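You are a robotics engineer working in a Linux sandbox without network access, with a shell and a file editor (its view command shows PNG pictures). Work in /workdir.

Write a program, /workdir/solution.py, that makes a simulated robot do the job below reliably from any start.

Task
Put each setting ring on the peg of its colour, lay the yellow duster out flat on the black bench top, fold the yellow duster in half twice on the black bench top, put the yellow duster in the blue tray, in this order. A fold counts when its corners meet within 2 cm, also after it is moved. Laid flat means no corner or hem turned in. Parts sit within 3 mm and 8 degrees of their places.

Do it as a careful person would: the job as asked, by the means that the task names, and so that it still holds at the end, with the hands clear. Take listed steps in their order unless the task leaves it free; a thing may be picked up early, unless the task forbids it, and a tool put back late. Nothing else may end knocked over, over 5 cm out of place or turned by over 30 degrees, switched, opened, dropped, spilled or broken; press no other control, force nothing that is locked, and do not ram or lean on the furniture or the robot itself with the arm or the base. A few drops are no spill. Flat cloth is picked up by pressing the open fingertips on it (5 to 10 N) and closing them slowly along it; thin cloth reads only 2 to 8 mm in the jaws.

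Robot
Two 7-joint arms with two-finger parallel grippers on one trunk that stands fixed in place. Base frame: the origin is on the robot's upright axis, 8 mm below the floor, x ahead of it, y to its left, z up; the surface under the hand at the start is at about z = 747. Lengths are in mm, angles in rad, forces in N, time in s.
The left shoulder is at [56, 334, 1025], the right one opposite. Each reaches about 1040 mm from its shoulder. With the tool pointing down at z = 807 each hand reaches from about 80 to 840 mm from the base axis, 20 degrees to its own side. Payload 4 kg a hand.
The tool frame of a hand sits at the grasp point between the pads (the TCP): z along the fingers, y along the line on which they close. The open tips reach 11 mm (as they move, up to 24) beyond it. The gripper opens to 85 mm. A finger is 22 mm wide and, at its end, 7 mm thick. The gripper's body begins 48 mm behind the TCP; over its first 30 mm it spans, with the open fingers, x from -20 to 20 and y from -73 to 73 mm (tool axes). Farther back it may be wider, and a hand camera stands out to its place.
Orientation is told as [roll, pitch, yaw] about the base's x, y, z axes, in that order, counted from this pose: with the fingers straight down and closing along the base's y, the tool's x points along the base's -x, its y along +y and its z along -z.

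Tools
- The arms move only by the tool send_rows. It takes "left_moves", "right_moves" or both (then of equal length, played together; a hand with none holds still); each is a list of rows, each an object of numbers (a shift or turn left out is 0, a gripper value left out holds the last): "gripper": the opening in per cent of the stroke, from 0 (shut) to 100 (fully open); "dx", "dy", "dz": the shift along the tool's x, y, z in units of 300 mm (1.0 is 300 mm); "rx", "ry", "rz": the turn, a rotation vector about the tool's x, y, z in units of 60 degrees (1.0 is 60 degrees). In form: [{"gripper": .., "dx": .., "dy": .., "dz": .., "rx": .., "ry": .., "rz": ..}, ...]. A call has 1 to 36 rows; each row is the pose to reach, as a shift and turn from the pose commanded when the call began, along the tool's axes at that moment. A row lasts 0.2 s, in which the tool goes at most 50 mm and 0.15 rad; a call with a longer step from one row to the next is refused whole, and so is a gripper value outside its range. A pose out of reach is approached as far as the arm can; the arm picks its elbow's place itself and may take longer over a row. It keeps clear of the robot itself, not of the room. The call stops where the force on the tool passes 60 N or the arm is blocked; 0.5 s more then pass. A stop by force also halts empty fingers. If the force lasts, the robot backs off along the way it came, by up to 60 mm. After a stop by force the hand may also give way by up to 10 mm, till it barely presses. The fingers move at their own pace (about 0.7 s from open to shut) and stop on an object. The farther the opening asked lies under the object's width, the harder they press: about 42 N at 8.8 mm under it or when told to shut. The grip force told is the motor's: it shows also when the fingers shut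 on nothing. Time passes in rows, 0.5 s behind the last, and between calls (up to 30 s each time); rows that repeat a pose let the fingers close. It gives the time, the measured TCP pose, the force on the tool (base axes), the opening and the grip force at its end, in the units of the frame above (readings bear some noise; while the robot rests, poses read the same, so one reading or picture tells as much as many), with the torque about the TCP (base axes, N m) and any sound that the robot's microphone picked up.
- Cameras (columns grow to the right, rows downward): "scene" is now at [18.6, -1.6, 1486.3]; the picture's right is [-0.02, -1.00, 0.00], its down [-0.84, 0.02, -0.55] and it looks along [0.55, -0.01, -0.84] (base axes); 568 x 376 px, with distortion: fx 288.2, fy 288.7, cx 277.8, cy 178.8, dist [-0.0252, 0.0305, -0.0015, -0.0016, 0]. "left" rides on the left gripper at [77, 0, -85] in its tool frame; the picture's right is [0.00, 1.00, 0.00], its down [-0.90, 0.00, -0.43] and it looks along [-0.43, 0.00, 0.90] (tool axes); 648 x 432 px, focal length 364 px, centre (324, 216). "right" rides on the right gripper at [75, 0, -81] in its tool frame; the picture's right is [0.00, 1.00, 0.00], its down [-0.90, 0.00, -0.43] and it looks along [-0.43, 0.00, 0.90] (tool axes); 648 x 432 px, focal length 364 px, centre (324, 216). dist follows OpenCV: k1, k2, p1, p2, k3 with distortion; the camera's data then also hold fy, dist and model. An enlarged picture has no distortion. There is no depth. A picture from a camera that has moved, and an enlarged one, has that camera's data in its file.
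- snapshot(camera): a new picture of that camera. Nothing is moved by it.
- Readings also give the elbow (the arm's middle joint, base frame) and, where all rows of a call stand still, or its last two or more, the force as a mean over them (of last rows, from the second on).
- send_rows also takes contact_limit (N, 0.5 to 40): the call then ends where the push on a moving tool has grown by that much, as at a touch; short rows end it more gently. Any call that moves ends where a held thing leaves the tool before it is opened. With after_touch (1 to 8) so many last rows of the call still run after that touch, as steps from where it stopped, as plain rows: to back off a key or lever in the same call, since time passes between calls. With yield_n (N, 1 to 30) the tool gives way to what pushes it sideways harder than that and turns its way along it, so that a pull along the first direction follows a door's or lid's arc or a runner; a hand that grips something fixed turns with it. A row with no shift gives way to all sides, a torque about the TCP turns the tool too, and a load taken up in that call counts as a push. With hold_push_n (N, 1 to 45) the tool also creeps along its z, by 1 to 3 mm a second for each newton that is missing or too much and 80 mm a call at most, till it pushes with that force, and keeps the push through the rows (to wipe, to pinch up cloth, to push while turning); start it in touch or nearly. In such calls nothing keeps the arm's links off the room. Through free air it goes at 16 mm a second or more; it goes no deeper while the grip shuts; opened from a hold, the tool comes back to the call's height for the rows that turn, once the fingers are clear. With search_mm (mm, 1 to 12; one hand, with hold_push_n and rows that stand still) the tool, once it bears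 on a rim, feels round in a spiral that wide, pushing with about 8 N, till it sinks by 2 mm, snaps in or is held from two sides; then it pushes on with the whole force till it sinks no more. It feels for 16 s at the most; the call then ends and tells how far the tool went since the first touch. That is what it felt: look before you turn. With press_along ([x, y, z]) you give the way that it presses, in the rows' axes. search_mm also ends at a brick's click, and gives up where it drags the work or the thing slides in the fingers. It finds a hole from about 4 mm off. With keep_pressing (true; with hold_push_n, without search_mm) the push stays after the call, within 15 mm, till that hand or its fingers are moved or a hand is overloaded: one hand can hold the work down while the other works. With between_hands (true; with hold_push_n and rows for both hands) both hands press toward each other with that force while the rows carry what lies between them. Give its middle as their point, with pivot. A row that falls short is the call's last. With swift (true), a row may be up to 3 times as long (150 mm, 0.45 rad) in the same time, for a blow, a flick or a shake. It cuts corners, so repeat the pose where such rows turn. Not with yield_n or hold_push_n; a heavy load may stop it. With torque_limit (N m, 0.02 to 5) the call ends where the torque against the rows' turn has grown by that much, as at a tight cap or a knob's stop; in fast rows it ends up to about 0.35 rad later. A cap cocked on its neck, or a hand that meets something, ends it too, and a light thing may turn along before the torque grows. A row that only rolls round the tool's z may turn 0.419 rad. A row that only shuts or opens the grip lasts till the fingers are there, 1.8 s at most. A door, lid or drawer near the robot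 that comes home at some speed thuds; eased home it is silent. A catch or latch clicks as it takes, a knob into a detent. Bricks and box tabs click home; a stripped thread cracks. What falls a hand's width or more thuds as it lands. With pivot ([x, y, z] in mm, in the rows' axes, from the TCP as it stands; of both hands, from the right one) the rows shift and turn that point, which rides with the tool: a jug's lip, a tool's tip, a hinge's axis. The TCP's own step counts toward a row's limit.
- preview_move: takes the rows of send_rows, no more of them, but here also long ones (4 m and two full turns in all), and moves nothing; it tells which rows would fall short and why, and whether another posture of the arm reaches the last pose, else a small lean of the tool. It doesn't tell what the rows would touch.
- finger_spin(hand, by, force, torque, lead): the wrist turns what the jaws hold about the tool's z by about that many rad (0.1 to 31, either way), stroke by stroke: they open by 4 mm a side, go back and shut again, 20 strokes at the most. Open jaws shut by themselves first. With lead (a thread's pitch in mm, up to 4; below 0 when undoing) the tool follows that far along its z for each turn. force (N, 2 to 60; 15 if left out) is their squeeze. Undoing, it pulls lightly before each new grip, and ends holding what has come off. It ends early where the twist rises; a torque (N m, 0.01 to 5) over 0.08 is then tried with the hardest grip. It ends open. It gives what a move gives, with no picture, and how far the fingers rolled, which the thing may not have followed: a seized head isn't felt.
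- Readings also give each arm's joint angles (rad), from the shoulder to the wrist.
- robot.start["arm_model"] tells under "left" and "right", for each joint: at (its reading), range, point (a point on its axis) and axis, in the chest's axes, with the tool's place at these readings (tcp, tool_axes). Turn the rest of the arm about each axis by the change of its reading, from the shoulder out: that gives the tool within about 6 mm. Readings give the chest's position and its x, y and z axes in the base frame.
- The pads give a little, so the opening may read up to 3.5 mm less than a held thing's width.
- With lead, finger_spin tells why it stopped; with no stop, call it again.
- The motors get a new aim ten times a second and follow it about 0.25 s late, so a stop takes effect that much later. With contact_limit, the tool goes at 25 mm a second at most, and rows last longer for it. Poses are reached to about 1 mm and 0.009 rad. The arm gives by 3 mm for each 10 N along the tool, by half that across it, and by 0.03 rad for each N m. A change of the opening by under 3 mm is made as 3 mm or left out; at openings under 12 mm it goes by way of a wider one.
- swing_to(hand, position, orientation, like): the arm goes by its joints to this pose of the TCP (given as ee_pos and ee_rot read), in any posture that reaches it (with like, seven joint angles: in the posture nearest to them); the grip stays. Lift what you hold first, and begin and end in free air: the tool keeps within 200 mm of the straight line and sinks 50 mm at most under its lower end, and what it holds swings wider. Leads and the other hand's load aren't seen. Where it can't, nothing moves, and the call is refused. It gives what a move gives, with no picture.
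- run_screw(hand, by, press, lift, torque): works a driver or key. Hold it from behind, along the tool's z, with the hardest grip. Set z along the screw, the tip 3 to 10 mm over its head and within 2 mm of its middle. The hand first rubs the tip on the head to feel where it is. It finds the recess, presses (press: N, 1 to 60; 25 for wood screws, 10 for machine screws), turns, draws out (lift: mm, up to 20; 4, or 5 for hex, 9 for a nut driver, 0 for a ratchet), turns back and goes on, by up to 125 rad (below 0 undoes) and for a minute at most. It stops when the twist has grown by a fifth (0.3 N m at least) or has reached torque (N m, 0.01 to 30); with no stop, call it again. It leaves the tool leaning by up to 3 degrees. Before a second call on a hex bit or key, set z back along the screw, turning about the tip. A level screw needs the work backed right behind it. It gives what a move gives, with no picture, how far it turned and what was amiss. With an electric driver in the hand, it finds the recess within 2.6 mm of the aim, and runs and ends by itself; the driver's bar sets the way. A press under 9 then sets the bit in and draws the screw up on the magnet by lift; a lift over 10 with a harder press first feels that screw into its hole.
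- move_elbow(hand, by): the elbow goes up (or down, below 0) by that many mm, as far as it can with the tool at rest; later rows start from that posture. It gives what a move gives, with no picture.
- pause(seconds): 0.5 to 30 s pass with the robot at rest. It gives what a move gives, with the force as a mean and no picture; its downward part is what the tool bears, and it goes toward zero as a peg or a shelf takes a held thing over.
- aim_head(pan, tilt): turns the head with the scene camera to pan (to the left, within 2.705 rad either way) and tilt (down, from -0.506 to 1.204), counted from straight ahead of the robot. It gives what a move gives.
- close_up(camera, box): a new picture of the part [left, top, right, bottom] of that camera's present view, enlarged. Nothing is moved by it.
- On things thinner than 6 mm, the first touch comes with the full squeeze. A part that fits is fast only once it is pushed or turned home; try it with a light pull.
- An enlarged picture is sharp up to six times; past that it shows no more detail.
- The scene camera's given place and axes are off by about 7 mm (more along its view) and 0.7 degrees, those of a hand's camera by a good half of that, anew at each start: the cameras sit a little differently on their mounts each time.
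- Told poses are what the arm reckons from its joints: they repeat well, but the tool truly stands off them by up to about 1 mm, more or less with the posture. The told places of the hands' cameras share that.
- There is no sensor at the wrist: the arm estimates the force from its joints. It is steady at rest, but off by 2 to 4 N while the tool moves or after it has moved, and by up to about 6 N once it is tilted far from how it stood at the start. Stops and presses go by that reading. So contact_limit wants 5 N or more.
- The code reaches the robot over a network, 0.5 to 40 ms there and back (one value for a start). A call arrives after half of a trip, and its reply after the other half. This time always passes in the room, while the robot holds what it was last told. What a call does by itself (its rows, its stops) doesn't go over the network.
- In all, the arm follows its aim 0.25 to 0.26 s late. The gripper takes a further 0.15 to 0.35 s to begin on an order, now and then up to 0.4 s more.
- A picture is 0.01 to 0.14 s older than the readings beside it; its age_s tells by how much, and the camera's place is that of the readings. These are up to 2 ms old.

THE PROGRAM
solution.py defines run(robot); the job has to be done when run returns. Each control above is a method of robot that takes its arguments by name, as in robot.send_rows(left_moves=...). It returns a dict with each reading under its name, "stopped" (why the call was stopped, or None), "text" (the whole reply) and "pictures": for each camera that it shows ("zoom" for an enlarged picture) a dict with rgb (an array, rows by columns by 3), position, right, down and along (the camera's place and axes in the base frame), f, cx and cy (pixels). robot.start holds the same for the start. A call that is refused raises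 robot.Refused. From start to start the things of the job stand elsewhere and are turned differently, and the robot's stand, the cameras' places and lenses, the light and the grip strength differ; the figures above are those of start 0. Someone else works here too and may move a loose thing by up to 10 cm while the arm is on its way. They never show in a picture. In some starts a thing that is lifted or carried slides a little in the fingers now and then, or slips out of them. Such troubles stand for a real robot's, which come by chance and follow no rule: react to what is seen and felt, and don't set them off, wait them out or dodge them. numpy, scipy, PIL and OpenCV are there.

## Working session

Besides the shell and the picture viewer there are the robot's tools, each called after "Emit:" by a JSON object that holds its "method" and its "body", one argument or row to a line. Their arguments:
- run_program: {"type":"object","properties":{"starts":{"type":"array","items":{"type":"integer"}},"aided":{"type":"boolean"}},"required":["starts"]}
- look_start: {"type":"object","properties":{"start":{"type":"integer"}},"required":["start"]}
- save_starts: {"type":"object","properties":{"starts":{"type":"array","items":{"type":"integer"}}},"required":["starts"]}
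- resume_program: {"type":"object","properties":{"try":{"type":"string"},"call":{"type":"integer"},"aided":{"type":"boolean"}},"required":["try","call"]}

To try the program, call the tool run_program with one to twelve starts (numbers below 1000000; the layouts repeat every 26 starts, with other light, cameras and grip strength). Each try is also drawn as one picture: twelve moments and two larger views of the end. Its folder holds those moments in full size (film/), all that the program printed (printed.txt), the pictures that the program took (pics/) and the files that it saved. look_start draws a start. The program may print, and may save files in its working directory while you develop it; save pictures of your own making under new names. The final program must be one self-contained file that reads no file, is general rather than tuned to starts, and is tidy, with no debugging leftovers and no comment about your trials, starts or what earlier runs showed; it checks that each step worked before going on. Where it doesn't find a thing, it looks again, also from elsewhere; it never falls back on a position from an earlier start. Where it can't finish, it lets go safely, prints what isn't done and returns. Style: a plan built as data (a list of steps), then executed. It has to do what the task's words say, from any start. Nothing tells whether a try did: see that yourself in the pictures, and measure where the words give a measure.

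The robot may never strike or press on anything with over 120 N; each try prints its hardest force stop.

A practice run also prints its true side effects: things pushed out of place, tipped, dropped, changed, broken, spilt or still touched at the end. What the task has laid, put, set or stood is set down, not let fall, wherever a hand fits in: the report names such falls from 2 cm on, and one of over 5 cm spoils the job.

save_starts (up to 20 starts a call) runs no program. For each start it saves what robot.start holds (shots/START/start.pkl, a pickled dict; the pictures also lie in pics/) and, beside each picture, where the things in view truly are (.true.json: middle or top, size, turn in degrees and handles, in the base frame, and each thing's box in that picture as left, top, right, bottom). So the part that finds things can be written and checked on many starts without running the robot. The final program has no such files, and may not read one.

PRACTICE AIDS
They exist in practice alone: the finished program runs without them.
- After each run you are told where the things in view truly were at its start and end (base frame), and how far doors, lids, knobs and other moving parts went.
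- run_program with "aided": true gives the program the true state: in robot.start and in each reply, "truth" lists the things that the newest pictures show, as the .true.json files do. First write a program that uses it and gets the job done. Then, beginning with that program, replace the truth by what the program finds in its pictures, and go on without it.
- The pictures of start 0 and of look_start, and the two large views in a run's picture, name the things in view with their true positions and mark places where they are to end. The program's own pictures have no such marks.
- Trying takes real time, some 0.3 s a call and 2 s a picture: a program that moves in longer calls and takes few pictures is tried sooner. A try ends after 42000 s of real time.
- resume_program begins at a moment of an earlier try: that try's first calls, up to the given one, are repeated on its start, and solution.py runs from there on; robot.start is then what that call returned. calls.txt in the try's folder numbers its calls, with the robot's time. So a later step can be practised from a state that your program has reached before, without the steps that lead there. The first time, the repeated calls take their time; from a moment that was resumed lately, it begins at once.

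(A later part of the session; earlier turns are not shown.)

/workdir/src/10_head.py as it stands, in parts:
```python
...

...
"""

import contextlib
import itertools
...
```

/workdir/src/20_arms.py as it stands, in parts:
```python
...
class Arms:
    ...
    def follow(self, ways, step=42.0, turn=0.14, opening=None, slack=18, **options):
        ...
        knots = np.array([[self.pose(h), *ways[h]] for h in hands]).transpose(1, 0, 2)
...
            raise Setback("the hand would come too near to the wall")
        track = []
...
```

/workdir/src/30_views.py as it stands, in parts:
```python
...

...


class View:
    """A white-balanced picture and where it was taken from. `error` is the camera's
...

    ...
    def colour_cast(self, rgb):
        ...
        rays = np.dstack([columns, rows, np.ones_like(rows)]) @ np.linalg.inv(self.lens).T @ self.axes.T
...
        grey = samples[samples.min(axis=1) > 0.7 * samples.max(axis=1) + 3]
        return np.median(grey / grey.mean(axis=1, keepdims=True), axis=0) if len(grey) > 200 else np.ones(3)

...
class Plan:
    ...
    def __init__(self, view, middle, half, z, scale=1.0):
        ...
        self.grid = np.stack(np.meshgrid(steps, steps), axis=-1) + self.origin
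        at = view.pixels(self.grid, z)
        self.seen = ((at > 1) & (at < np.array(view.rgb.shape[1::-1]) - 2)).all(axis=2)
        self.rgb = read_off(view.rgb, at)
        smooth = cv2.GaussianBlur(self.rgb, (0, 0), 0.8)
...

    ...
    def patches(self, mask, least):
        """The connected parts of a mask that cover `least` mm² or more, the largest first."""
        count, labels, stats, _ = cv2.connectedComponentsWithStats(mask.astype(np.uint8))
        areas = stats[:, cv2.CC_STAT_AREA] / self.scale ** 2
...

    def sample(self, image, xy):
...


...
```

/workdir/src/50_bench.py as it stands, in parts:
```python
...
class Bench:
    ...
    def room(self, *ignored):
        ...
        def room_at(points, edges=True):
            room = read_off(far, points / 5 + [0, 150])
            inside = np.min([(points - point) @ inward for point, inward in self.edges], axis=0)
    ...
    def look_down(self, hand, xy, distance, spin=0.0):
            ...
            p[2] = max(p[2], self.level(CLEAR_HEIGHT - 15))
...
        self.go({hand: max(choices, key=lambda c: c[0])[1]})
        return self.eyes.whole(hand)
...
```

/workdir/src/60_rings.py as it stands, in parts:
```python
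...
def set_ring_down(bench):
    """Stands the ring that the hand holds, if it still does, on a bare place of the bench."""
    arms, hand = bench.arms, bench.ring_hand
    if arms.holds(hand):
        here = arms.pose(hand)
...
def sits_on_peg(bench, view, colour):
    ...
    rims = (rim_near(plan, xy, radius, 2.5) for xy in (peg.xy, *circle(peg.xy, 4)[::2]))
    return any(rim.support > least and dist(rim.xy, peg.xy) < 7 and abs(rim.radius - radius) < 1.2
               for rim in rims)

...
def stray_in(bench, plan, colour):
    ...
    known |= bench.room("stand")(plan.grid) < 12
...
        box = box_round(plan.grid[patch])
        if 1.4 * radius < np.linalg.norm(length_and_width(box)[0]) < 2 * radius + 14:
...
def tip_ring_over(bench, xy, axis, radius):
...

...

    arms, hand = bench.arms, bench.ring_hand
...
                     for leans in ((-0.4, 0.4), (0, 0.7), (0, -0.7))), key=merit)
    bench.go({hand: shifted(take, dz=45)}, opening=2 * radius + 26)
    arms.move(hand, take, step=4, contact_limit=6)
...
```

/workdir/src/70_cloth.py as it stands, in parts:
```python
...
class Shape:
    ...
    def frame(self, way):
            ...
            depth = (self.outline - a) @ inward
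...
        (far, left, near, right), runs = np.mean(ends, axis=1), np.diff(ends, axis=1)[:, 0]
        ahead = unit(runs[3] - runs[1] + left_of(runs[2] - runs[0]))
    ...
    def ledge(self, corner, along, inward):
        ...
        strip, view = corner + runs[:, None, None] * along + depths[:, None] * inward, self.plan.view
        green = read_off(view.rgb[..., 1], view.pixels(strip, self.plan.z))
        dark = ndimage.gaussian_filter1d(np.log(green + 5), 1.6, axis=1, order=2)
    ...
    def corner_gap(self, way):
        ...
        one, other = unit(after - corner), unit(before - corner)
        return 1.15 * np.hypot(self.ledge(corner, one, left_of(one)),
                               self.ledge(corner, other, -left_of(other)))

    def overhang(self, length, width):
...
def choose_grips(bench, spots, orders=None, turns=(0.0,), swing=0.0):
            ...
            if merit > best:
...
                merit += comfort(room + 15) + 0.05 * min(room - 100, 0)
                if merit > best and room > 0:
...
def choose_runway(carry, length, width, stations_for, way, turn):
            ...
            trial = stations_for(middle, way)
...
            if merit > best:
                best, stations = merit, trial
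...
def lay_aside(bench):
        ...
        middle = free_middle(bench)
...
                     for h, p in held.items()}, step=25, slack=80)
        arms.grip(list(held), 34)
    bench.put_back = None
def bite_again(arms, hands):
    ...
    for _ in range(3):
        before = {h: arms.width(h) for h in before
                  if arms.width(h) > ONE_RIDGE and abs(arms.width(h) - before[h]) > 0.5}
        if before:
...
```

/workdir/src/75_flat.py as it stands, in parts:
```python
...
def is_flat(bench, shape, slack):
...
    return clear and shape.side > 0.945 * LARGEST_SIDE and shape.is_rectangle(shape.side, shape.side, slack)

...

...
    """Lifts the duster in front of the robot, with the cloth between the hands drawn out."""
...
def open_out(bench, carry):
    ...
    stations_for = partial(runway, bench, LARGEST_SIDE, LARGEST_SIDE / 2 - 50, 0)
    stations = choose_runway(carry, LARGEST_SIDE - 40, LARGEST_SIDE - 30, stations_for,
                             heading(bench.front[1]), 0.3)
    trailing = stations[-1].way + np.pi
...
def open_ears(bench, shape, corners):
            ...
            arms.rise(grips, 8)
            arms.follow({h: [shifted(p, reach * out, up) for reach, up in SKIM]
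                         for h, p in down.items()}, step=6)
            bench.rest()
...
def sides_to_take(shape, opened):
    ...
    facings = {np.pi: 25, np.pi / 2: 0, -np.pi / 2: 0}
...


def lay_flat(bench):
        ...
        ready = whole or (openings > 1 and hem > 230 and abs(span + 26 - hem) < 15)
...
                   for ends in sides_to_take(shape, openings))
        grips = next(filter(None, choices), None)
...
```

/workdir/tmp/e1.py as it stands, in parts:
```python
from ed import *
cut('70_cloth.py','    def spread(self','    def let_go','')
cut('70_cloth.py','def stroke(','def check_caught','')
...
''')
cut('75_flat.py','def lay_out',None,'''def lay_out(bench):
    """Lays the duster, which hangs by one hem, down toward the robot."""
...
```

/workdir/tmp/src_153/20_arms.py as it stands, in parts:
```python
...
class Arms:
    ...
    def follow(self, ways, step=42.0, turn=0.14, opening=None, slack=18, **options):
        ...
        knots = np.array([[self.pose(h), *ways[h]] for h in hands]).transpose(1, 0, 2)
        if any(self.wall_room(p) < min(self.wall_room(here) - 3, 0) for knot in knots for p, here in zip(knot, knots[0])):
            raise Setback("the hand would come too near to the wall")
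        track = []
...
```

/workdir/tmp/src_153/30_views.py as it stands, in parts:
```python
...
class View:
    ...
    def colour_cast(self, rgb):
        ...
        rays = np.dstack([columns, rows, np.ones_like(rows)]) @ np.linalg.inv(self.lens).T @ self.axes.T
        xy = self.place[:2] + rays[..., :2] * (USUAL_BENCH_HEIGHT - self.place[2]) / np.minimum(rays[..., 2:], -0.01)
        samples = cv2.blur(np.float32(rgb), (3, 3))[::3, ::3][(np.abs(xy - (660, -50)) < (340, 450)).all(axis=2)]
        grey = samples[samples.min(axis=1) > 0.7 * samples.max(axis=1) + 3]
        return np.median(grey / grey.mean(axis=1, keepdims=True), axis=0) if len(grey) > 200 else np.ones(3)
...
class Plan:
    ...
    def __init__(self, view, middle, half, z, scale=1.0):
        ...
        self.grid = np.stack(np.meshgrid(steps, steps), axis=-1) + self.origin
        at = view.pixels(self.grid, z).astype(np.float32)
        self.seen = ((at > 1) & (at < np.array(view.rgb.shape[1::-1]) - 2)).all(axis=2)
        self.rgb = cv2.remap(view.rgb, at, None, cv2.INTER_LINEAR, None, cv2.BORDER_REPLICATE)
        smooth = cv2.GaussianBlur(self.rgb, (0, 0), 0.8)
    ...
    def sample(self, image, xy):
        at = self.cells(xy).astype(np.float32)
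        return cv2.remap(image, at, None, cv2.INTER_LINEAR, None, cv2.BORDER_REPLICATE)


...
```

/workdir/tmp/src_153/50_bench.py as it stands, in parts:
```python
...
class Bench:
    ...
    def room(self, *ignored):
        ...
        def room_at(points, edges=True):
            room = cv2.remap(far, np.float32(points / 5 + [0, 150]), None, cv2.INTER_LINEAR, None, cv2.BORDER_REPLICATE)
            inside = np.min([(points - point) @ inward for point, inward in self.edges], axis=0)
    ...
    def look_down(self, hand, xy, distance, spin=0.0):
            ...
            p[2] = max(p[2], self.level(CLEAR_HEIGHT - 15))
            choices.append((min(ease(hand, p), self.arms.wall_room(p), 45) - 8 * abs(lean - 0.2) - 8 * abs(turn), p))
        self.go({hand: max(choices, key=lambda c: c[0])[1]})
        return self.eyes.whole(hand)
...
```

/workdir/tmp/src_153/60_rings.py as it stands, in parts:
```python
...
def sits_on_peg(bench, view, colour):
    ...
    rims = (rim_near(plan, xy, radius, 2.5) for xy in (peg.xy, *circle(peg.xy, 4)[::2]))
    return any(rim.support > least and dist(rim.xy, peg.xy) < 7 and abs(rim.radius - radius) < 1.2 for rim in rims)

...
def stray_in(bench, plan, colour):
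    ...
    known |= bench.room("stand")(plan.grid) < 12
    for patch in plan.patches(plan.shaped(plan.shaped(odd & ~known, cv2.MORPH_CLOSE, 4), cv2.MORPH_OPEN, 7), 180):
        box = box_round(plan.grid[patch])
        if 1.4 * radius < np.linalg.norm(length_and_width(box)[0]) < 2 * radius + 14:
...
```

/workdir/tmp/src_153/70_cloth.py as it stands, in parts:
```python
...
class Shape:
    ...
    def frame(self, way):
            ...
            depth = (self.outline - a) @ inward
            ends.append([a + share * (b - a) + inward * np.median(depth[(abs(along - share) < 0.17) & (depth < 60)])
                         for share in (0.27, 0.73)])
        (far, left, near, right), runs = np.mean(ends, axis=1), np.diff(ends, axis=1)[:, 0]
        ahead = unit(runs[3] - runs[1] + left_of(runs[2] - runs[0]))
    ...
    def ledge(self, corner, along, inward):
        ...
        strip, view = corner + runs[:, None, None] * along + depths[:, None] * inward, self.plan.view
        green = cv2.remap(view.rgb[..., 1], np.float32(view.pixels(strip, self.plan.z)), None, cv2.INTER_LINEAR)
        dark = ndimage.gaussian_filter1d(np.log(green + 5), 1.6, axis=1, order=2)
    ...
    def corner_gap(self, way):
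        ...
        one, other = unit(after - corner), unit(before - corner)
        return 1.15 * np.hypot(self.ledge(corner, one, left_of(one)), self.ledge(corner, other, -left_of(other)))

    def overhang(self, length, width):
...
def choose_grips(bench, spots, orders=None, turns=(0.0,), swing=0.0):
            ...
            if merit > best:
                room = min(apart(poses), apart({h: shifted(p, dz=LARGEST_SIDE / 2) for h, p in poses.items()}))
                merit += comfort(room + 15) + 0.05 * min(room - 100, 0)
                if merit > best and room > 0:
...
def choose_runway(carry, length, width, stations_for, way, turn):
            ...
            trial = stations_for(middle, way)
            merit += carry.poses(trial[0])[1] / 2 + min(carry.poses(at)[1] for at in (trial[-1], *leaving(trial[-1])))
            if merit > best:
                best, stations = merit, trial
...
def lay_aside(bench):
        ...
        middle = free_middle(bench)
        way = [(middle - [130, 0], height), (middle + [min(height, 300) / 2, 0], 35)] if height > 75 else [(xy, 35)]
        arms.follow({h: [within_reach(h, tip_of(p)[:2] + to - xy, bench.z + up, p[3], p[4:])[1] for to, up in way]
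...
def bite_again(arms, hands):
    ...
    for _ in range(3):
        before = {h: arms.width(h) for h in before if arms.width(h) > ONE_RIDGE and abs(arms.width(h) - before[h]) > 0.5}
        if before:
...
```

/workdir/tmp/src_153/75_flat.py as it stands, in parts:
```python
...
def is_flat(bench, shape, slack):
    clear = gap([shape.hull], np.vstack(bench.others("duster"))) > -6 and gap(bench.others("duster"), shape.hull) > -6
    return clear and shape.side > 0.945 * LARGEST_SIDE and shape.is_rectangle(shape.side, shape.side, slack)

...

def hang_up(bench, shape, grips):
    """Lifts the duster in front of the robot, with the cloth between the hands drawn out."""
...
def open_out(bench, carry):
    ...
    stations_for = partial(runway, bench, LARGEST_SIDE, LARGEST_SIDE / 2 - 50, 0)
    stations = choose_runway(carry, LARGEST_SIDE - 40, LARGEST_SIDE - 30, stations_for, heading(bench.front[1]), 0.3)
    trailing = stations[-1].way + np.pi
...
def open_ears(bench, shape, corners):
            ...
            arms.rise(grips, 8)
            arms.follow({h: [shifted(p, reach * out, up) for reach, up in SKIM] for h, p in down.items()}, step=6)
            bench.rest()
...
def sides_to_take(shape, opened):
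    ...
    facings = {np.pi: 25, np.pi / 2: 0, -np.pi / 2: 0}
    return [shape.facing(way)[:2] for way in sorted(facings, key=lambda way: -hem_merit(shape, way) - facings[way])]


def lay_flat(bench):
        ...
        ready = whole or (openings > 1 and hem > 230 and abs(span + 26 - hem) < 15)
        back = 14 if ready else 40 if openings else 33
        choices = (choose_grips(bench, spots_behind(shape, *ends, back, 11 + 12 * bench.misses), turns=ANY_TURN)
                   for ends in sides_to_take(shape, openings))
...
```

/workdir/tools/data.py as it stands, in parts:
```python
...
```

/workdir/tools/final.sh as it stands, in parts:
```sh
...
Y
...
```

```bash
cd /workdir; export PYTHONPATH=$PYTHONPATH:tools; python3 - <<'X'
from ed import *
sub('20_arms.py','''        if any(self.wall_room(p) < min(self.wall_room(here) - 3, 0) for knot in knots for p, here in zip(knot, knots[0])):
''','''        least_room = [min(self.wall_room(here) - 3, 0) for here in knots[0]]
        if any(self.wall_room(p) < least for knot in knots for p, least in zip(knot, least_room)):
''')
sub('30_views.py','''        xy = self.place[:2] + rays[..., :2] * (USUAL_BENCH_HEIGHT - self.place[2]) / np.minimum(rays[..., 2:], -0.01)
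        samples = cv2.blur(np.float32(rgb), (3, 3))[::3, ::3][(np.abs(xy - (660, -50)) < (340, 450)).all(axis=2)]
''','''        reach = (USUAL_BENCH_HEIGHT - self.place[2]) / np.minimum(rays[..., 2:], -0.01)
        on_bench = (np.abs(self.place[:2] + reach * rays[..., :2] - (660, -50)) < (340, 450)).all(axis=2)
        samples = cv2.blur(np.float32(rgb), (3, 3))[::3, ::3][on_bench]
''')
sub('30_views.py','''class View:''','''def read_off(image, at):
    return cv2.remap(image, np.float32(at), None, cv2.INTER_LINEAR, None, cv2.BORDER_REPLICATE)


class View:''')
sub('30_views.py','''view.pixels(self.grid, z).astype(np.float32)''','view.pixels(self.grid, z)')
sub('30_views.py','cv2.remap(view.rgb, at, None, cv2.INTER_LINEAR, None, cv2.BORDER_REPLICATE)','read_off(view.rgb, at)')
sub('30_views.py','''        at = self.cells(xy).astype(np.float32)
        return cv2.remap(image, at, None, cv2.INTER_LINEAR, None, cv2.BORDER_REPLICATE)
''','''        return read_off(image, self.cells(xy))
''')
sub('50_bench.py','cv2.remap(far, np.float32(points / 5 + [0, 150]), None, cv2.INTER_LINEAR, None, cv2.BORDER_REPLICATE)','read_off(far, points / 5 + [0, 150])')
sub('50_bench.py','''            choices.append((min(ease(hand, p), self.arms.wall_room(p), 45) - 8 * abs(lean - 0.2) - 8 * abs(turn), p))
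''','''            margin = min(ease(hand, p), self.arms.wall_room(p), 45)
            choices.append((margin - 8 * abs(lean - 0.2) - 8 * abs(turn), p))
''')
sub('60_rings.py','''dist(rim.xy, peg.xy) < 7 and abs(rim.radius - radius) < 1.2 for rim in rims)''','''dist(rim.xy, peg.xy) < 7 and abs(rim.radius - radius) < 1.2
               for rim in rims)''')
sub('60_rings.py','''    for patch in plan.patches(plan.shaped(plan.shaped(odd & ~known, cv2.MORPH_CLOSE, 4), cv2.MORPH_OPEN, 7), 180):
''','''    unknown = plan.shaped(odd & ~known, cv2.MORPH_CLOSE, 4)
    for patch in plan.patches(plan.shaped(unknown, cv2.MORPH_OPEN, 7), 180):
''')
cut('60_rings.py','''    arms, hand = bench.arms, bench.ring_hand
    take, put = max(''','''    bench.go({hand: shifted(take''','''    def leant(yaw, lean):
        tilt = lean * toward(axis)
        return tip_pose(xy - 10 * tilt, bench.z + 6, wound(hand, xy, yaw), tilt)

    arms, hand = bench.arms, bench.ring_hand
    take, put = max(([leant(yaw, lean) for lean in leans] for yaw in (axis, axis + np.pi)
                     for leans in ((-0.4, 0.4), (0, 0.7), (0, -0.7))), key=merit)
''')
sub('70_cloth.py','''            ends.append([a + share * (b - a) + inward * np.median(depth[(abs(along - share) < 0.17) & (depth < 60)])
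                         for share in (0.27, 0.73)])
''','''            parts = {share: (abs(along - share) < 0.17) & (depth < 60) for share in (0.27, 0.73)}
            ends.append([a + share * (b - a) + inward * np.median(depth[part])
                         for share, part in parts.items()])
''')
sub('70_cloth.py','cv2.remap(view.rgb[..., 1], np.float32(view.pixels(strip, self.plan.z)), None, cv2.INTER_LINEAR)','read_off(view.rgb[..., 1], view.pixels(strip, self.plan.z))')
sub('70_cloth.py','''        return 1.15 * np.hypot(self.ledge(corner, one, left_of(one)), self.ledge(corner, other, -left_of(other)))
''','''        return 1.15 * np.hypot(self.ledge(corner, one, left_of(one)),
                               self.ledge(corner, other, -left_of(other)))
''')
sub('70_cloth.py','''                room = min(apart(poses), apart({h: shifted(p, dz=LARGEST_SIDE / 2) for h, p in poses.items()}))
''','''                raised = {h: shifted(p, dz=LARGEST_SIDE / 2) for h, p in poses.items()}
                room = min(apart(poses), apart(raised))
''')
sub('70_cloth.py','''            merit += carry.poses(trial[0])[1] / 2 + min(carry.poses(at)[1] for at in (trial[-1], *leaving(trial[-1])))
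''','''            at_the_end = min(carry.poses(at)[1] for at in (trial[-1], *leaving(trial[-1])))
            merit += carry.poses(trial[0])[1] / 2 + at_the_end
''')
cut('70_cloth.py','''        way = [(middle - [130, 0], height)''','''        arms.grip(list(held), 34)''','''        spread = [(middle - [130, 0], height), (middle + [min(height, 300) / 2, 0], 35)]
        way = [(to - xy, bench.z + up) for to, up in (spread if height > 75 else [(np.array(xy), 35)])]
        arms.follow({h: [within_reach(h, tip_of(p)[:2] + by, z, p[3], p[4:])[1] for by, z in way]
                     for h, p in held.items()}, step=25, slack=80)
''')
sub('70_cloth.py','''for h in before if arms.width(h) > ONE_RIDGE and''','''for h in before
                  if arms.width(h) > ONE_RIDGE and''')
sub('75_flat.py','''    clear = gap([shape.hull], np.vstack(bench.others("duster"))) > -6 and gap(bench.others("duster"), shape.hull) > -6
''','''    things = bench.others("duster")
    clear = min(gap([shape.hull], np.vstack(things)), gap(things, shape.hull)) > -6
''')
sub('75_flat.py','''LARGEST_SIDE - 30, stations_for, heading(bench.front[1]), 0.3)''','''LARGEST_SIDE - 30, stations_for,
                             heading(bench.front[1]), 0.3)''')
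sub('75_flat.py','''for reach, up in SKIM] for h, p in down.items()}, step=6)''','''for reach, up in SKIM]
                         for h, p in down.items()}, step=6)''')
sub('75_flat.py','''    return [shape.facing(way)[:2] for way in sorted(facings, key=lambda way: -hem_merit(shape, way) - facings[way])]
''','''    best_first = sorted(facings, key=lambda way: -hem_merit(shape, way) - facings[way])
    return [shape.facing(way)[:2] for way in best_first]
''')
sub('75_flat.py','''        back = 14 if ready else 40 if openings else 33
        choices = (choose_grips(bench, spots_behind(shape, *ends, back, 11 + 12 * bench.misses), turns=ANY_TURN)
''','''        back, inset = (14 if ready else 40 if openings else 33), 11 + 12 * bench.misses
        choices = (choose_grips(bench, spots_behind(shape, *ends, back, inset), turns=ANY_TURN)
''')
sub('75_flat.py','def hang_up(bench, shape, grips):','def hang_up(bench, grips):')
sub('75_flat.py','hang_up(bench, shape, grips)','hang_up(bench, grips)')
sub('10_head.py','import contextlib','''"""Puts the setting rings on their pegs, lays the yellow duster out flat, folds it twice and puts it
in the blue tray.

The plan is the list STEPS near the end of this file. Each step looks at what it has brought about
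and raises a Setback if that is not what it should be; execute() then lets go safely and tries again.
Lengths are in mm, angles in rad, forces in N, places in the base frame.
"""

import contextlib''')
X
tools/final.sh; awk 'length>110' solution.py; python3 - <<'X'
import re,ast
s=open('/workdir/solution.py').read(); t=ast.parse(s)
names=[n.name for n in ast.walk(t) if isinstance(n,(ast.FunctionDef,ast.ClassDef))]+[x.id for n in t.body if isinstance(n,ast.Assign) for x in ast.walk(n.targets[0]) if isinstance(x,ast.Name)]
print([n for n in names if len(re.findall(r'\b'+n+r'\b',s))<2])
for f in ast.walk(t):
    if isinstance(f,ast.FunctionDef):
        used={x.id for x in ast.walk(f) if isinstance(x,ast.Name) and isinstance(x.ctx,ast.Load)}
        un=[a.arg for a in f.args.args if a.arg not in used and a.arg not in('self','_')]+[x.id for x in ast.walk(f) if isinstance(x,ast.Name) and isinstance(x.ctx,ast.Store) and x.id not in used and x.id!='_']
        if un: print(f.name,un)
X
```

```text
 1941 10848 90631 solution.py
[]
patches ['count']
```

```bash
cd /workdir && export PYTHONPATH=$PYTHONPATH:tools; sed -i 's/count, labels, stats, _ = /_, labels, stats, _ = /' src/30_views.py; tools/final.sh; cp solution.py tmp/final_a.py; python3 tools/meet.py 153 | head -1
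```

```text
 1941 10848 90627 solution.py
F2 true/overhang/gap 8:7/6 8:7/8 9:7/1 9:7/5 9:7/5 9:8/2 11:9/6 13:13/2 15:5/8 15:10/1 16:7/6 16:10/2 16:10/8 18:8/5 20:8/2 20:11/8 20:13/9 26:7/2 27:21/17 32:20/16 34:19/17 36:19/16 44:29/22 51:29/13
```

Emit:
{"method": "run_program", "body": {
  "starts": [182,183,184,185,186,187,188,189,190,194,195,197]
}}

```text
start 182: the program ran to its end; ended at 681 s after 347 calls; force stops 0; side effects: none; picture: runs/159_start182/film.png
truly, at the start (base frame, mm): wooden peg stand middle [696.0, 267.0, 762.0], turned 75.0 degrees; white-banded setting ring middle [662.0, 455.0, 750.0], turned 118.0 degrees; blue-banded setting ring middle [471.0, 411.0, 750.0], turned -167.0 degrees; green-banded setting ring middle [348.0, 120.0, 750.0], turned -132.0 degrees; red-banded setting ring middle [406.0, 462.0, 750.0], turned -8.0 degrees; yellow duster middle [745.0, -38.0, 766.0], its own corners [[665.0, 9.0, 744.0], [665.0, -128.0, 744.0], [812.0, -10.0, 770.0], [707.0, 97.0, 744.0]], 23% lying open; black bench top top [636.0, -14.0, 743.0], turned -86.0 degrees; tray top [559.0, -272.0, 747.0], turned -99.0 degrees; blue tray middle [559.0, -272.0, 756.0], turned -99.0 degrees
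truly, at the end (base frame, mm): wooden peg stand middle [694.0, 266.0, 762.0], turned 75.0 degrees; white-banded setting ring middle [672.0, 184.0, 768.0], turned 145.0 degrees; blue-banded setting ring middle [685.0, 232.0, 768.0], turned -140.0 degrees; green-banded setting ring middle [699.0, 285.0, 768.0], turned -60.0 degrees; red-banded setting ring middle [715.0, 343.0, 768.0], turned 2.0 degrees; yellow duster middle [550.0, -266.0, 753.0], its own corners [[483.0, -167.0, 749.0], [482.0, -171.0, 750.0], [474.0, -172.0, 754.0], [478.0, -172.0, 755.0]], 25% lying open; black bench top top [636.0, -14.0, 743.0], turned -86.0 degrees; tray top [559.0, -272.0, 747.0], turned -99.0 degrees; blue tray middle [559.0, -272.0, 756.0], turned -99.0 degrees; orange rubber stop middle [480.0, 702.0, 752.0], turned -86.0 degrees; brass thumb nut middle [347.0, 744.0, 751.0], turned -86.0 degrees
Could not fold the duster in half again this time: the corners of the second fold do not meet
All steps are done.

start 183: the program ran to its end; ended at 1690 s after 753 calls; force stops 0; side effects: none; picture: runs/159_start183/film.png
truly, at the start (base frame, mm): wooden peg stand middle [647.0, 88.0, 758.0], turned -159.0 degrees; white-banded setting ring middle [449.0, 249.0, 746.0], turned -54.0 degrees; blue-banded setting ring middle [354.0, 320.0, 746.0], turned 133.0 degrees; green-banded setting ring middle [613.0, 334.0, 746.0], turned -107.0 degrees; red-banded setting ring middle [864.0, 133.0, 746.0], turned 12.0 degrees; yellow duster middle [693.0, -189.0, 761.0], its own corners [[619.0, -131.0, 740.0], [582.0, -246.0, 740.0], [770.0, -194.0, 741.0], [721.0, -86.0, 740.0]], 23% lying open; black bench top top [629.0, -133.0, 739.0], turned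 -92.0 degrees; tray top [598.0, -478.0, 743.0], turned -122.0 degrees
truly, at the end (base frame, mm): wooden peg stand middle [653.0, 79.0, 758.0], turned -155.0 degrees; white-banded setting ring middle [729.0, 115.0, 764.0], turned -48.0 degrees; blue-banded setting ring middle [684.0, 94.0, 764.0], turned 125.0 degrees; green-banded setting ring middle [635.0, 71.0, 764.0], turned -121.0 degrees; red-banded setting ring middle [580.0, 45.0, 764.0], turned 7.0 degrees; yellow duster middle [599.0, -475.0, 748.0], its own corners [[561.0, -361.0, 753.0], [565.0, -366.0, 761.0], [575.0, -356.0, 744.0], [572.0, -361.0, 746.0]], 26% lying open; black bench top top [629.0, -133.0, 739.0], turned -92.0 degrees; tray top [598.0, -478.0, 743.0], turned -122.0 degrees; brass thumb nut middle [420.0, 651.0, 747.0], turned -92.0 degrees; blue tray middle [598.0, -478.0, 751.0], turned -122.0 degrees; orange rubber stop middle [548.0, 596.0, 747.0], turned -92.0 degrees; blue push knob middle [418.0, 721.0, 752.0], turned -92.0 degrees; brass thumb nut middle [613.0, 593.0, 747.0], turned -92.0 degrees
Could not fold the duster in half again this time: the corners of the second fold do not meet
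Could not lay the duster out flat this time: the left hand fell short of its pose
Could not lay the duster out flat this time: the left hand fell short of its pose
Could not lay the duster out flat this time: the duster slipped out of the fingers
Could not fold the duster in half again this time: the corners of the second fold do not meet
Could not lay the duster out flat this time: the left hand fell short of its pose
Could not lay the duster out flat this time: the left hand fell short of its pose
All steps are done.

start 184: the program ran to its end; ended at 386 s after 221 calls; force stops 0; side effects: none; picture: runs/159_start184/film.png
truly, at the start (base frame, mm): wooden peg stand middle [708.0, 314.0, 761.0], turned 77.0 degrees; white-banded setting ring middle [381.0, 311.0, 749.0], turned 66.0 degrees; blue-banded setting ring middle [580.0, 163.0, 749.0], turned 99.0 degrees; green-banded setting ring middle [480.0, 262.0, 749.0], turned 164.0 degrees; red-banded setting ring middle [471.0, 157.0, 749.0], turned 156.0 degrees; yellow duster middle [744.0, 46.0, 766.0], its own corners [[683.0, 96.0, 746.0], [650.0, -27.0, 743.0], [785.0, 75.0, 815.0], [795.0, 161.0, 743.0]], 22% lying open; black bench top top [672.0, -27.0, 742.0], turned -86.0 degrees; tray top [607.0, -284.0, 746.0], turned -85.0 degrees; blue tray middle [607.0, -284.0, 755.0], turned -85.0 degrees; orange rubber stop middle [507.0, 687.0, 751.0], turned -86.0 degrees; brass thumb nut middle [572.0, 692.0, 750.0], turned -86.0 degrees; brass thumb nut middle [637.0, 697.0, 750.0], turned -86.0 degrees
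truly, at the end (base frame, mm): wooden peg stand middle [707.0, 311.0, 761.0], turned 77.0 degrees; white-banded setting ring middle [688.0, 228.0, 767.0], turned 111.0 degrees; blue-banded setting ring middle [699.0, 276.0, 767.0], turned 157.0 degrees; green-banded setting ring middle [712.0, 330.0, 767.0], turned -152.0 degrees; red-banded setting ring middle [725.0, 388.0, 767.0], turned -147.0 degrees; yellow duster middle [595.0, -293.0, 750.0], its own corners [[504.0, -217.0, 748.0], [503.0, -219.0, 749.0], [500.0, -218.0, 753.0], [504.0, -218.0, 755.0]], 25% lying open; black bench top top [672.0, -27.0, 742.0], turned -86.0 degrees; tray top [607.0, -284.0, 746.0], turned -85.0 degrees; blue tray middle [607.0, -284.0, 755.0], turned -85.0 degrees; brass thumb nut middle [374.0, 727.0, 750.0], turned -86.0 degrees; orange rubber stop middle [507.0, 687.0, 751.0], turned -86.0 degrees
All steps are done.

start 185: the program ran to its end; ended at 568 s after 317 calls; force stops 0; side effects: none; picture: runs/159_start185/film.png
truly, at the start (base frame, mm): wooden peg stand middle [649.0, 282.0, 761.0], turned 119.0 degrees; white-banded setting ring middle [493.0, 508.0, 749.0], turned 89.0 degrees; blue-banded setting ring middle [476.0, 345.0, 749.0], turned 65.0 degrees; green-banded setting ring middle [618.0, 474.0, 749.0], turned 40.0 degrees; red-banded setting ring middle [414.0, 344.0, 749.0], turned 134.0 degrees; yellow duster middle [741.0, -23.0, 764.0], its own corners [[682.0, 19.0, 743.0], [662.0, -119.0, 743.0], [776.0, 4.0, 803.0], [758.0, 110.0, 743.0]], 20% lying open; black bench top top [639.0, 21.0, 742.0], turned -92.0 degrees; tray top [576.0, -284.0, 746.0], turned -91.0 degrees; orange rubber stop middle [553.0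, 749.0, 751.0], turned -92.0 degrees; brass thumb nut middle [618.0, 747.0, 750.0], turned -92.0 degrees; blue tray middle [576.0, -284.0, 755.0], turned -91.0 degrees; brass thumb nut middle [683.0, 745.0, 750.0], turned -92.0 degrees
truly, at the end (base frame, mm): wooden peg stand middle [648.0, 283.0, 761.0], turned 119.0 degrees; white-banded setting ring middle [690.0, 208.0, 767.0], turned 38.0 degrees; blue-banded setting ring middle [665.0, 252.0, 767.0], turned 39.0 degrees; green-banded setting ring middle [639.0, 300.0, 767.0], turned 4.0 degrees; red-banded setting ring middle [609.0, 352.0, 767.0], turned 116.0 degrees; yellow duster middle [578.0, -289.0, 751.0], its own corners [[498.0, -203.0, 760.0], [501.0, -197.0, 747.0], [498.0, -200.0, 748.0], [497.0, -202.0, 759.0]], 26% lying open; black bench top top [639.0, 21.0, 742.0], turned -92.0 degrees; tray top [576.0, -284.0, 746.0], turned -91.0 degrees; blue tray middle [576.0, -284.0, 755.0], turned -91.0 degrees
All steps are done.

start 186: the program ran to its end; ended at 696 s after 349 calls; force stops 0; side effects: none; picture: runs/159_start186/film.png
truly, at the start (base frame, mm): wooden peg stand middle [756.0, 307.0, 755.0], turned -103.0 degrees; white-banded setting ring middle [636.0, 167.0, 743.0], turned 34.0 degrees; blue-banded setting ring middle [582.0, 121.0, 743.0], turned -87.0 degrees; green-banded setting ring middle [509.0, 41.0, 743.0], turned 97.0 degrees; red-banded setting ring middle [538.0, 317.0, 743.0], turned -87.0 degrees; yellow duster middle [734.0, -12.0, 757.0], its own corners [[618.0, 13.0, 737.0], [682.0, -128.0, 737.0], [766.0, 18.0, 793.0], [691.0, 137.0, 758.0]], 22% lying open; black bench top top [691.0, -23.0, 736.0], turned -84.0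 degrees; tray top [611.0, -299.0, 740.0], turned -86.0 degrees; blue tray middle [611.0, -299.0, 748.0], turned -86.0 degrees
truly, at the end (base frame, mm): wooden peg stand middle [756.0, 306.0, 755.0], turned -104.0 degrees; white-banded setting ring middle [776.0, 389.0, 761.0], turned 169.0 degrees; blue-banded setting ring middle [764.0, 340.0, 761.0], turned -25.0 degrees; green-banded setting ring middle [751.0, 287.0, 761.0], turned 167.0 degrees; red-banded setting ring middle [737.0, 229.0, 761.0], turned -53.0 degrees; yellow duster middle [594.0, -313.0, 744.0], its own corners [[498.0, -241.0, 749.0], [503.0, -238.0, 742.0], [500.0, -240.0, 744.0], [500.0, -241.0, 748.0]], 26% lying open; black bench top top [691.0, -23.0, 736.0], turned -84.0 degrees; tray top [611.0, -299.0, 740.0], turned -86.0 degrees; blue tray middle [611.0, -299.0, 748.0], turned -86.0 degrees; brass thumb nut middle [376.0, 724.0, 744.0], turned -84.0 degrees; orange rubber stop middle [510.0, 687.0, 744.0], turned -84.0 degrees
Could not put the white ring on its peg this time: stopped in row 8 (left hand): the held thing left the tool; the commanded pose is now the measured one
All steps are done.

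start 187: the program ran to its end; ended at 460 s after 249 calls; force stops 0; side effects: none; picture: runs/159_start187/film.png
truly, at the start (base frame, mm): wooden peg stand middle [687.0, 196.0, 768.0], turned 122.0 degrees; white-banded setting ring middle [386.0, 174.0, 756.0], turned -158.0 degrees; blue-banded setting ring middle [613.0, -3.0, 756.0], turned -176.0 degrees; green-banded setting ring middle [560.0, 192.0, 756.0], turned -94.0 degrees; red-banded setting ring middle [574.0, 353.0, 756.0], turned 134.0 degrees; yellow duster middle [712.0, -58.0, 768.0], its own corners [[628.0, -46.0, 751.0], [660.0, -179.0, 750.0], [759.0, -30.0, 750.0], [649.0, 37.0, 750.0]], 25% lying open; black bench top top [658.0, -97.0, 750.0], turned -88.0 degrees; tray top [694.0, -447.0, 753.0], turned -123.0 degrees; blue tray middle [694.0, -447.0, 762.0], turned -123.0 degrees
truly, at the end (base frame, mm): wooden peg stand middle [687.0, 196.0, 768.0], turned 122.0 degrees; white-banded setting ring middle [732.0, 124.0, 774.0], turned -156.0 degrees; blue-banded setting ring middle [706.0, 167.0, 774.0], turned -171.0 degrees; green-banded setting ring middle [676.0, 213.0, 774.0], turned -96.0 degrees; red-banded setting ring middle [645.0, 264.0, 774.0], turned 119.0 degrees; yellow duster middle [698.0, -444.0, 758.0], its own corners [[673.0, -330.0, 765.0], [656.0, -336.0, 760.0], [663.0, -324.0, 757.0], [676.0, -326.0, 754.0]], 27% lying open; black bench top top [658.0, -97.0, 750.0], turned -88.0 degrees; tray top [694.0, -447.0, 753.0], turned -123.0 degrees; brass thumb nut middle [397.0, 671.0, 757.0], turned -88.0 degrees; orange rubber stop middle [528.0, 625.0, 758.0], turned -88.0 degrees; blue push knob middle [390.0, 741.0,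 762.0], turned -88.0 degrees
All steps are done.

start 188: the program ran to its end; ended at 602 s after 303 calls; force stops 0; side effects: none; picture: runs/159_start188/film.png
truly, at the start (base frame, mm): wooden peg stand middle [615.0, 225.0, 750.0], turned -57.0 degrees; white-banded setting ring middle [784.0, 464.0, 738.0], turned 170.0 degrees; blue-banded setting ring middle [593.0, 458.0, 738.0], turned 163.0 degrees; green-banded setting ring middle [483.0, 218.0, 738.0], turned -155.0 degrees; red-banded setting ring middle [539.0, 424.0, 738.0], turned 0.0 degrees; yellow duster middle [652.0, -13.0, 754.0], its own corners [[585.0, 2.0, 731.0], [597.0, -118.0, 731.0], [722.0, -19.0, 731.0], [618.0, 112.0, 734.0]], 19% lying open; black bench top top [641.0, 14.0, 731.0], turned -92.0 degrees; tray top [628.0, -373.0, 735.0], turned -94.0 degrees; orange rubber stop middle [557.0, 742.0, 739.0], turned -92.0 degrees; brass thumb nut middle [622.0, 740.0, 739.0], turned -92.0 degrees; brass thumb nut middle [687.0, 738.0, 739.0], turned -92.0 degrees; blue tray middle [628.0, -373.0, 743.0], turned -94.0 degrees
truly, at the end (base frame, mm): wooden peg stand middle [614.0, 225.0, 750.0], turned -57.0 degrees; white-banded setting ring middle [568.0, 296.0, 756.0], turned 138.0 degrees; blue-banded setting ring middle [595.0, 254.0, 756.0], turned 130.0 degrees; green-banded setting ring middle [625.0, 208.0, 756.0], turned -159.0 degrees; red-banded setting ring middle [657.0, 158.0, 756.0], turned -28.0 degrees; yellow duster middle [630.0, -375.0, 739.0], its own corners [[554.0, -284.0, 747.0], [558.0, -279.0, 735.0], [552.0, -283.0, 736.0], [554.0, -284.0, 745.0]], 26% lying open; black bench top top [641.0, 14.0, 731.0], turned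 -92.0 degrees; tray top [628.0, -373.0, 735.0], turned -94.0 degrees; blue tray middle [628.0, -373.0, 743.0], turned -94.0 degrees
All steps are done.

start 189: the program ran to its end; ended at 1432 s after 664 calls; force stops 0; side effects: none; picture: runs/159_start189/film.png
truly, at the start (base frame, mm): wooden peg stand middle [637.0, 271.0, 765.0], turned 76.0 degrees; white-banded setting ring middle [523.0, -100.0, 753.0], turned 31.0 degrees; blue-banded setting ring middle [463.0, 214.0, 753.0], turned 151.0 degrees; green-banded setting ring middle [651.0, 96.0, 753.0], turned 114.0 degrees; red-banded setting ring middle [400.0, 47.0, 753.0], turned 10.0 degrees; yellow duster middle [773.0, -85.0, 764.0], its own corners [[706.0, -46.0, 747.0], [678.0, -180.0, 747.0], [849.0, -76.0, 747.0], [750.0, 38.0, 747.0]], 26% lying open; black bench top top [650.0, -135.0, 746.0], turned -92.0 degrees; tray top [686.0, -510.0, 750.0], turned -107.0 degrees
truly, at the end (base frame, mm): wooden peg stand middle [635.0, 270.0, 765.0], turned 77.0 degrees; white-banded setting ring middle [615.0, 188.0, 771.0], turned 8.0 degrees; blue-banded setting ring middle [627.0, 236.0, 771.0], turned -156.0 degrees; green-banded setting ring middle [640.0, 290.0, 771.0], turned 173.0 degrees; red-banded setting ring middle [654.0, 348.0, 771.0], turned 81.0 degrees; yellow duster middle [680.0, -505.0, 755.0], its own corners [[623.0, -402.0, 765.0], [624.0, -402.0, 762.0], [622.0, -404.0, 755.0], [628.0, -397.0, 751.0]], 25% lying open; black bench top top [650.0, -135.0, 746.0], turned -92.0 degrees; tray top [686.0, -510.0, 750.0], turned -107.0 degrees; brass thumb nut middle [431.0, 646.0, 754.0], turned -92.0 degrees; blue push knob middle [428.0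, 716.0, 759.0], turned -92.0 degrees; brass thumb nut middle [625.0, 591.0, 754.0], turned -92.0 degrees
Could not fold the duster in half again this time: the corners of the second fold do not meet
Could not lay the duster out flat this time: the duster does not lie flat yet
Could not put the duster in the tray this time: the folds have come apart
All steps are done.

start 190: the program ran to its end; ended at 423 s after 240 calls; force stops 0; side effects: none; picture: runs/159_start190/film.png
truly, at the start (base frame, mm): wooden peg stand middle [624.0, 130.0, 764.0], turned -124.0 degrees; white-banded setting ring middle [511.0, 290.0, 752.0], turned -84.0 degrees; blue-banded setting ring middle [461.0, 189.0, 752.0], turned 108.0 degrees; green-banded setting ring middle [716.0, 340.0, 752.0], turned -166.0 degrees; red-banded setting ring middle [413.0, 70.0, 752.0], turned -103.0 degrees; yellow duster middle [774.0, -171.0, 764.0], its own corners [[715.0, -105.0, 748.0], [644.0, -203.0, 746.0], [850.0, -207.0, 746.0], [871.0, -85.0, 746.0]], 28% lying open; black bench top top [651.0, -173.0, 745.0], turned -96.0 degrees; tray top [638.0, -469.0, 749.0], turned -127.0 degrees
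truly, at the end (base frame, mm): wooden peg stand middle [623.0, 130.0, 764.0], turned -125.0 degrees; white-banded setting ring middle [671.0, 200.0, 770.0], turned -57.0 degrees; blue-banded setting ring middle [643.0, 159.0, 770.0], turned 145.0 degrees; green-banded setting ring middle [611.0, 113.0, 770.0], turned -155.0 degrees; red-banded setting ring middle [577.0, 64.0, 770.0], turned -54.0 degrees; yellow duster middle [636.0, -469.0, 754.0], its own corners [[616.0, -349.0, 751.0], [611.0, -353.0, 752.0], [607.0, -354.0, 758.0], [609.0, -358.0, 759.0]], 26% lying open; black bench top top [651.0, -173.0, 745.0], turned -96.0 degrees; tray top [638.0, -469.0, 749.0], turned -127.0 degrees; brass thumb nut middle [486.0, 622.0, 753.0], turned -96.0 degrees; blue tray middle [638.0, -469.0, 758.0], turned -127.0 degrees; orange rubber stop middle [611.0, 559.0, 754.0], turned -96.0 degrees; blue push knob middle [488.0, 692.0, 758.0], turned -96.0 degrees
All steps are done.

start 194: the program ran to its end; ended at 434 s after 237 calls; force stops 0; side effects: none; picture: runs/159_start194/film.png
truly, at the start (base frame, mm): wooden peg stand middle [757.0, 389.0, 755.0], turned -76.0 degrees; white-banded setting ring middle [715.0, 202.0, 743.0], turned -180.0 degrees; blue-banded setting ring middle [570.0, 363.0, 743.0], turned -45.0 degrees; green-banded setting ring middle [647.0, 350.0, 743.0], turned 65.0 degrees; red-banded setting ring middle [567.0, 270.0, 743.0], turned 100.0 degrees; yellow duster middle [695.0, -7.0, 752.0], its own corners [[616.0, 30.0, 742.0], [589.0, -94.0, 737.0], [783.0, -16.0, 737.0], [684.0, 111.0, 745.0]], 31% lying open; black bench top top [639.0, 17.0, 736.0], turned -88.0 degrees; tray top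 [721.0, -355.0, 740.0], turned -85.0 degrees; orange rubber stop middle [507.0, 738.0, 744.0], turned -88.0 degrees; brass thumb nut middle [572.0, 740.0, 744.0], turned -88.0 degrees
truly, at the end (base frame, mm): wooden peg stand middle [757.0, 388.0, 755.0], turned -76.0 degrees; white-banded setting ring middle [737.0, 471.0, 761.0], turned 151.0 degrees; blue-banded setting ring middle [748.0, 422.0, 761.0], turned -88.0 degrees; green-banded setting ring middle [762.0, 369.0, 761.0], turned 27.0 degrees; red-banded setting ring middle [776.0, 311.0, 761.0], turned 76.0 degrees; yellow duster middle [712.0, -354.0, 744.0], its own corners [[623.0, -272.0, 748.0], [624.0, -275.0, 745.0], [623.0, -273.0, 743.0], [625.0, -273.0, 741.0]], 25% lying open; black bench top top [639.0, 17.0, 736.0], turned -88.0 degrees; tray top [721.0, -355.0, 740.0], turned -85.0 degrees
All steps are done.

start 195: the program ran to its end; ended at 1349 s after 604 calls; force stops 0; side effects: none; picture: runs/159_start195/film.png
truly, at the start (base frame, mm): wooden peg stand middle [698.0, 140.0, 763.0], turned -162.0 degrees; white-banded setting ring middle [560.0, 312.0, 751.0], turned 52.0 degrees; blue-banded setting ring middle [517.0, 112.0, 751.0], turned 46.0 degrees; green-banded setting ring middle [679.0, 366.0, 751.0], turned 80.0 degrees; red-banded setting ring middle [490.0, 339.0, 751.0], turned -130.0 degrees; yellow duster middle [702.0, -101.0, 762.0], its own corners [[639.0, -11.0, 745.0], [596.0, -147.0, 745.0], [782.0, -119.0, 746.0], [683.0, 5.0, 745.0]], 24% lying open; black bench top top [643.0, -55.0, 744.0], turned -94.0 degrees; tray top [621.0, -309.0, 748.0], turned -96.0 degrees; brass thumb nut middle [643.0, 672.0, 752.0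], turned -94.0 degrees; brass thumb nut middle [708.0, 668.0, 752.0], turned -94.0 degrees; blue tray middle [621.0, -309.0, 756.0], turned -96.0 degrees
truly, at the end (base frame, mm): wooden peg stand middle [697.0, 140.0, 763.0], turned -162.0 degrees; white-banded setting ring middle [778.0, 166.0, 769.0], turned 41.0 degrees; blue-banded setting ring middle [730.0, 150.0, 769.0], turned 55.0 degrees; green-banded setting ring middle [678.0, 134.0, 769.0], turned 59.0 degrees; red-banded setting ring middle [620.0, 115.0, 769.0], turned -151.0 degrees; yellow duster middle [619.0, -311.0, 753.0], its own corners [[539.0, -218.0, 750.0], [552.0, -214.0, 753.0], [546.0, -216.0, 764.0], [547.0, -217.0, 762.0]], 25% lying open; black bench top top [643.0, -55.0, 744.0], turned -94.0 degrees; tray top [621.0, -309.0, 748.0], turned -96.0 degrees; blue tray middle [621.0, -309.0, 756.0], turned -96.0 degrees
Could not fold the duster in half again this time: the corners of the second fold do not meet
Could not lay the duster out flat this time: the fingers did not catch the cloth
All steps are done.

start 197: the program ran to its end; ended at 1022 s after 631 calls; force stops 0; side effects: none; picture: runs/159_start197/film.png
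truly, at the start (base frame, mm): wooden peg stand middle [697.0, 156.0, 766.0], turned -121.0 degrees; white-banded setting ring middle [588.0, 272.0, 754.0], turned -135.0 degrees; blue-banded setting ring middle [775.0, 367.0, 754.0], turned 157.0 degrees; green-banded setting ring middle [689.0, 320.0, 754.0], turned -107.0 degrees; red-banded setting ring middle [486.0, 267.0, 754.0], turned 147.0 degrees; yellow duster middle [761.0, -96.0, 769.0], its own corners [[685.0, -15.0, 748.0], [666.0, -175.0, 748.0], [821.0, -80.0, 779.0], [776.0, 17.0, 748.0]], 20% lying open; black bench top top [712.0, -90.0, 747.0], turned -94.0 degrees; tray top [717.0, -410.0, 751.0], turned -88.0 degrees; blue tray middle [717.0, -410.0, 759.0], turned -88.0 degrees
truly, at the end (base frame, mm): wooden peg stand middle [698.0, 157.0, 766.0], turned -122.0 degrees; white-banded setting ring middle [622.0, 229.0, 754.0], turned -11.0 degrees; blue-banded setting ring middle [701.0, 181.0, 780.0], turned 169.0 degrees; green-banded setting ring middle [689.0, 320.0, 754.0], turned -107.0 degrees; red-banded setting ring middle [486.0, 267.0, 754.0], turned 147.0 degrees; yellow duster middle [761.0, -96.0, 769.0], its own corners [[685.0, -15.0, 748.0], [666.0, -175.0, 748.0], [821.0, -80.0, 779.0], [776.0, 17.0, 748.0]], 20% lying open; black bench top top [712.0, -90.0, 747.0], turned -94.0 degrees; tray top [717.0, -410.0, 751.0], turned -88.0 degrees; brass thumb nut middle [520.0, 698.0, 755.0], turned -94.0 degrees
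Could not put the white ring on its peg this time: stopped in row 2 (left hand): the held thing left the tool; the commanded pose is now the measured one
Could not put the blue ring on its peg this time: stopped in row 2 (left hand): the held thing left the tool; the commanded pose is now the measured one
Could not put the blue ring on its peg this time: no loose blue ring was found
Could not put the blue ring on its peg this time: no loose blue ring was found
Could not put the blue ring on its peg this time: no loose blue ring was found
Could not put the blue ring on its peg this time: no loose blue ring was found
Could not put the blue ring on its peg this time: the left hand fell short of its pose
Could not put the blue ring on its peg this time: no loose blue ring was found
Not done: put the blue ring on its peg; put the green ring on its peg; put the red ring on its peg; fit the head's camera to the hand's; lay the duster out flat; fold the duster in half; fold the duster in half again; put the duster in the tray; see that the rings are still on their pegs
```

```bash
cd /workdir; ls runs/159_start197/pics | head -90 | tr '\n' ' '; ls runs/159_start197/pics | wc -l; sed -n 40,112p runs/159_start197/calls.txt | awk '{printf "%s:%s ",$1,$4}'; cat tools/mont.py | head -20; cat tools/pic.py | head -20
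```

```text
000_left.json 000_left.png 000_right.json 000_right.png 000_scene.json 000_scene.png 006_scene.json 006_scene.png 007_scene.json 007_scene.png 019_zoom.json 019_zoom.png 020_zoom.json 020_zoom.png 023_left.json 023_left.png 025_left.json 025_left.png 028_left.json 028_left.png 030_left.json 030_left.png 033_left.json 033_left.png 037_scene.json 037_scene.png 038_zoom.json 038_zoom.png 039_zoom.json 039_zoom.png 042_right.json 042_right.png 045_zoom.json 045_zoom.png 046_zoom.json 046_zoom.png 048_left.json 048_left.png 051_left.json 051_left.png 054_left.json 054_left.png 057_left.json 057_left.png 063_left.json 063_left.png 066_left.json 066_left.png 068_left.json 068_left.png 070_left.json 070_left.png 074_left.json 074_left.png 076_left.json 076_left.png 083_left.json 083_left.png 085_zoom.json 085_zoom.png 086_zoom.json 086_zoom.png 087_zoom.json 087_zoom.png 088_zoom.json 088_zoom.png 089_zoom.json 089_zoom.png 090_zoom.json 090_zoom.png 093_left.json 093_left.png 096_left.json 096_left.png 100_left.json 100_left.png 104_left.json 104_left.png 108_right.json 108_right.png 112_right.json 112_right.png 115_left.json 115_left.png 118_left.json 118_left.png 120_left.json 120_left.png 123_zoom.json 123_zoom.png 556
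40:snapshot 41:send_rows 42:send_rows 43:snapshot 44:send_rows 45:snapshot 46:send_rows 47:send_rows 48:send_rows 49:send_rows 50:snapshot 51:send_rows 52:snapshot 53:send_rows 54:snapshot 55:send_rows 56:snapshot 57:send_rows 58:send_rows 59:snapshot 60:send_rows 61:snapshot 62:send_rows 63:send_rows 64:send_rows 65:send_rows 66:snapshot 67:send_rows 68:close_up 69:close_up 70:close_up 71:close_up 72:close_up 73:close_up 74:send_rows 75:snapshot 76:send_rows 77:send_rows 78:snapshot 79:send_rows 80:send_rows 81:snapshot 82:send_rows 83:send_rows 84:snapshot 85:send_rows 86:send_rows 87:snapshot 88:send_rows 89:send_rows 90:snapshot 91:send_rows 92:send_rows 93:snapshot 94:send_rows 95:snapshot 96:send_rows 97:snapshot 98:send_rows 99:close_up 100:close_up 101:close_up 102:close_up 103:close_up 104:close_up 105:send_rows 106:snapshot 107:send_rows 108:send_rows 109:snapshot 110:send_rows 111:snapshot 112:send_rows import sys,cv2,numpy as np
def mont(ims,cols,out,scale=1.0,labels=None):
    ims=[cv2.imread(i) if isinstance(i,str) else i for i in ims]
    h=max(i.shape[0] for i in ims);w=max(i.shape[1] for i in ims)
    rows=(len(ims)+cols-1)//cols
    M=np.zeros((rows*h,cols*w,3),np.uint8)
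    for k,i in enumerate(ims):
        i=i.copy()
        if labels: cv2.putText(i,str(labels[k]),(5,20),0,0.6,(0,255,255),2)
        M[k//cols*h:k//cols*h+i.shape[0],k%cols*w:k%cols*w+i.shape[1]]=i
    if scale!=1: M=cv2.resize(M,None,fx=scale,fy=scale,interpolation=cv2.INTER_AREA if scale<1 else cv2.INTER_CUBIC)
    cv2.imwrite(out,M)
if __name__=='__main__':
    mont(sys.argv[4:],int(sys.argv[2]),sys.argv[1],float(sys.argv[3]),labels=['/'.join(a.split('/')[-2:]) for a in sys.argv[4:]])
import json,cv2,numpy as np,sys
sys.path.insert(0,'/workdir/tools')
from data import lib
from mont import mont
g=lib(); g['DBG']=print
def view(f):
    p=json.load(open(f.replace('.png','.json'))); p['rgb']=cv2.imread(f)[:,:,::-1]; return g['View'](p,np.eye(3),np.zeros(6))
def show(plan,*masks):
    im=np.uint8(np.clip(plan.rgb,0,255))[:,:,::-1].copy()
    for m,c in zip(masks,[(255,0,255),(0,255,0),(0,0,255)]): cv2.drawContours(im,cv2.findContours(np.uint8(m),cv2.RETR_LIST,cv2.CHAIN_APPROX_NONE)[0],-1,c,1)
    return np.ascontiguousarray(im.transpose(1,0,2)[::-1,::-1])
```

```bash
cd /workdir/runs/159_start197/pics && python3 /workdir/tools/mont.py /workdir/tmp/a.png 3 0.8 057_left.png 063_left.png 066_left.png 068_left.png 070_left.png 076_left.png 083_left.png 115_left.png 118_left.png
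```

```text
(no output)
```

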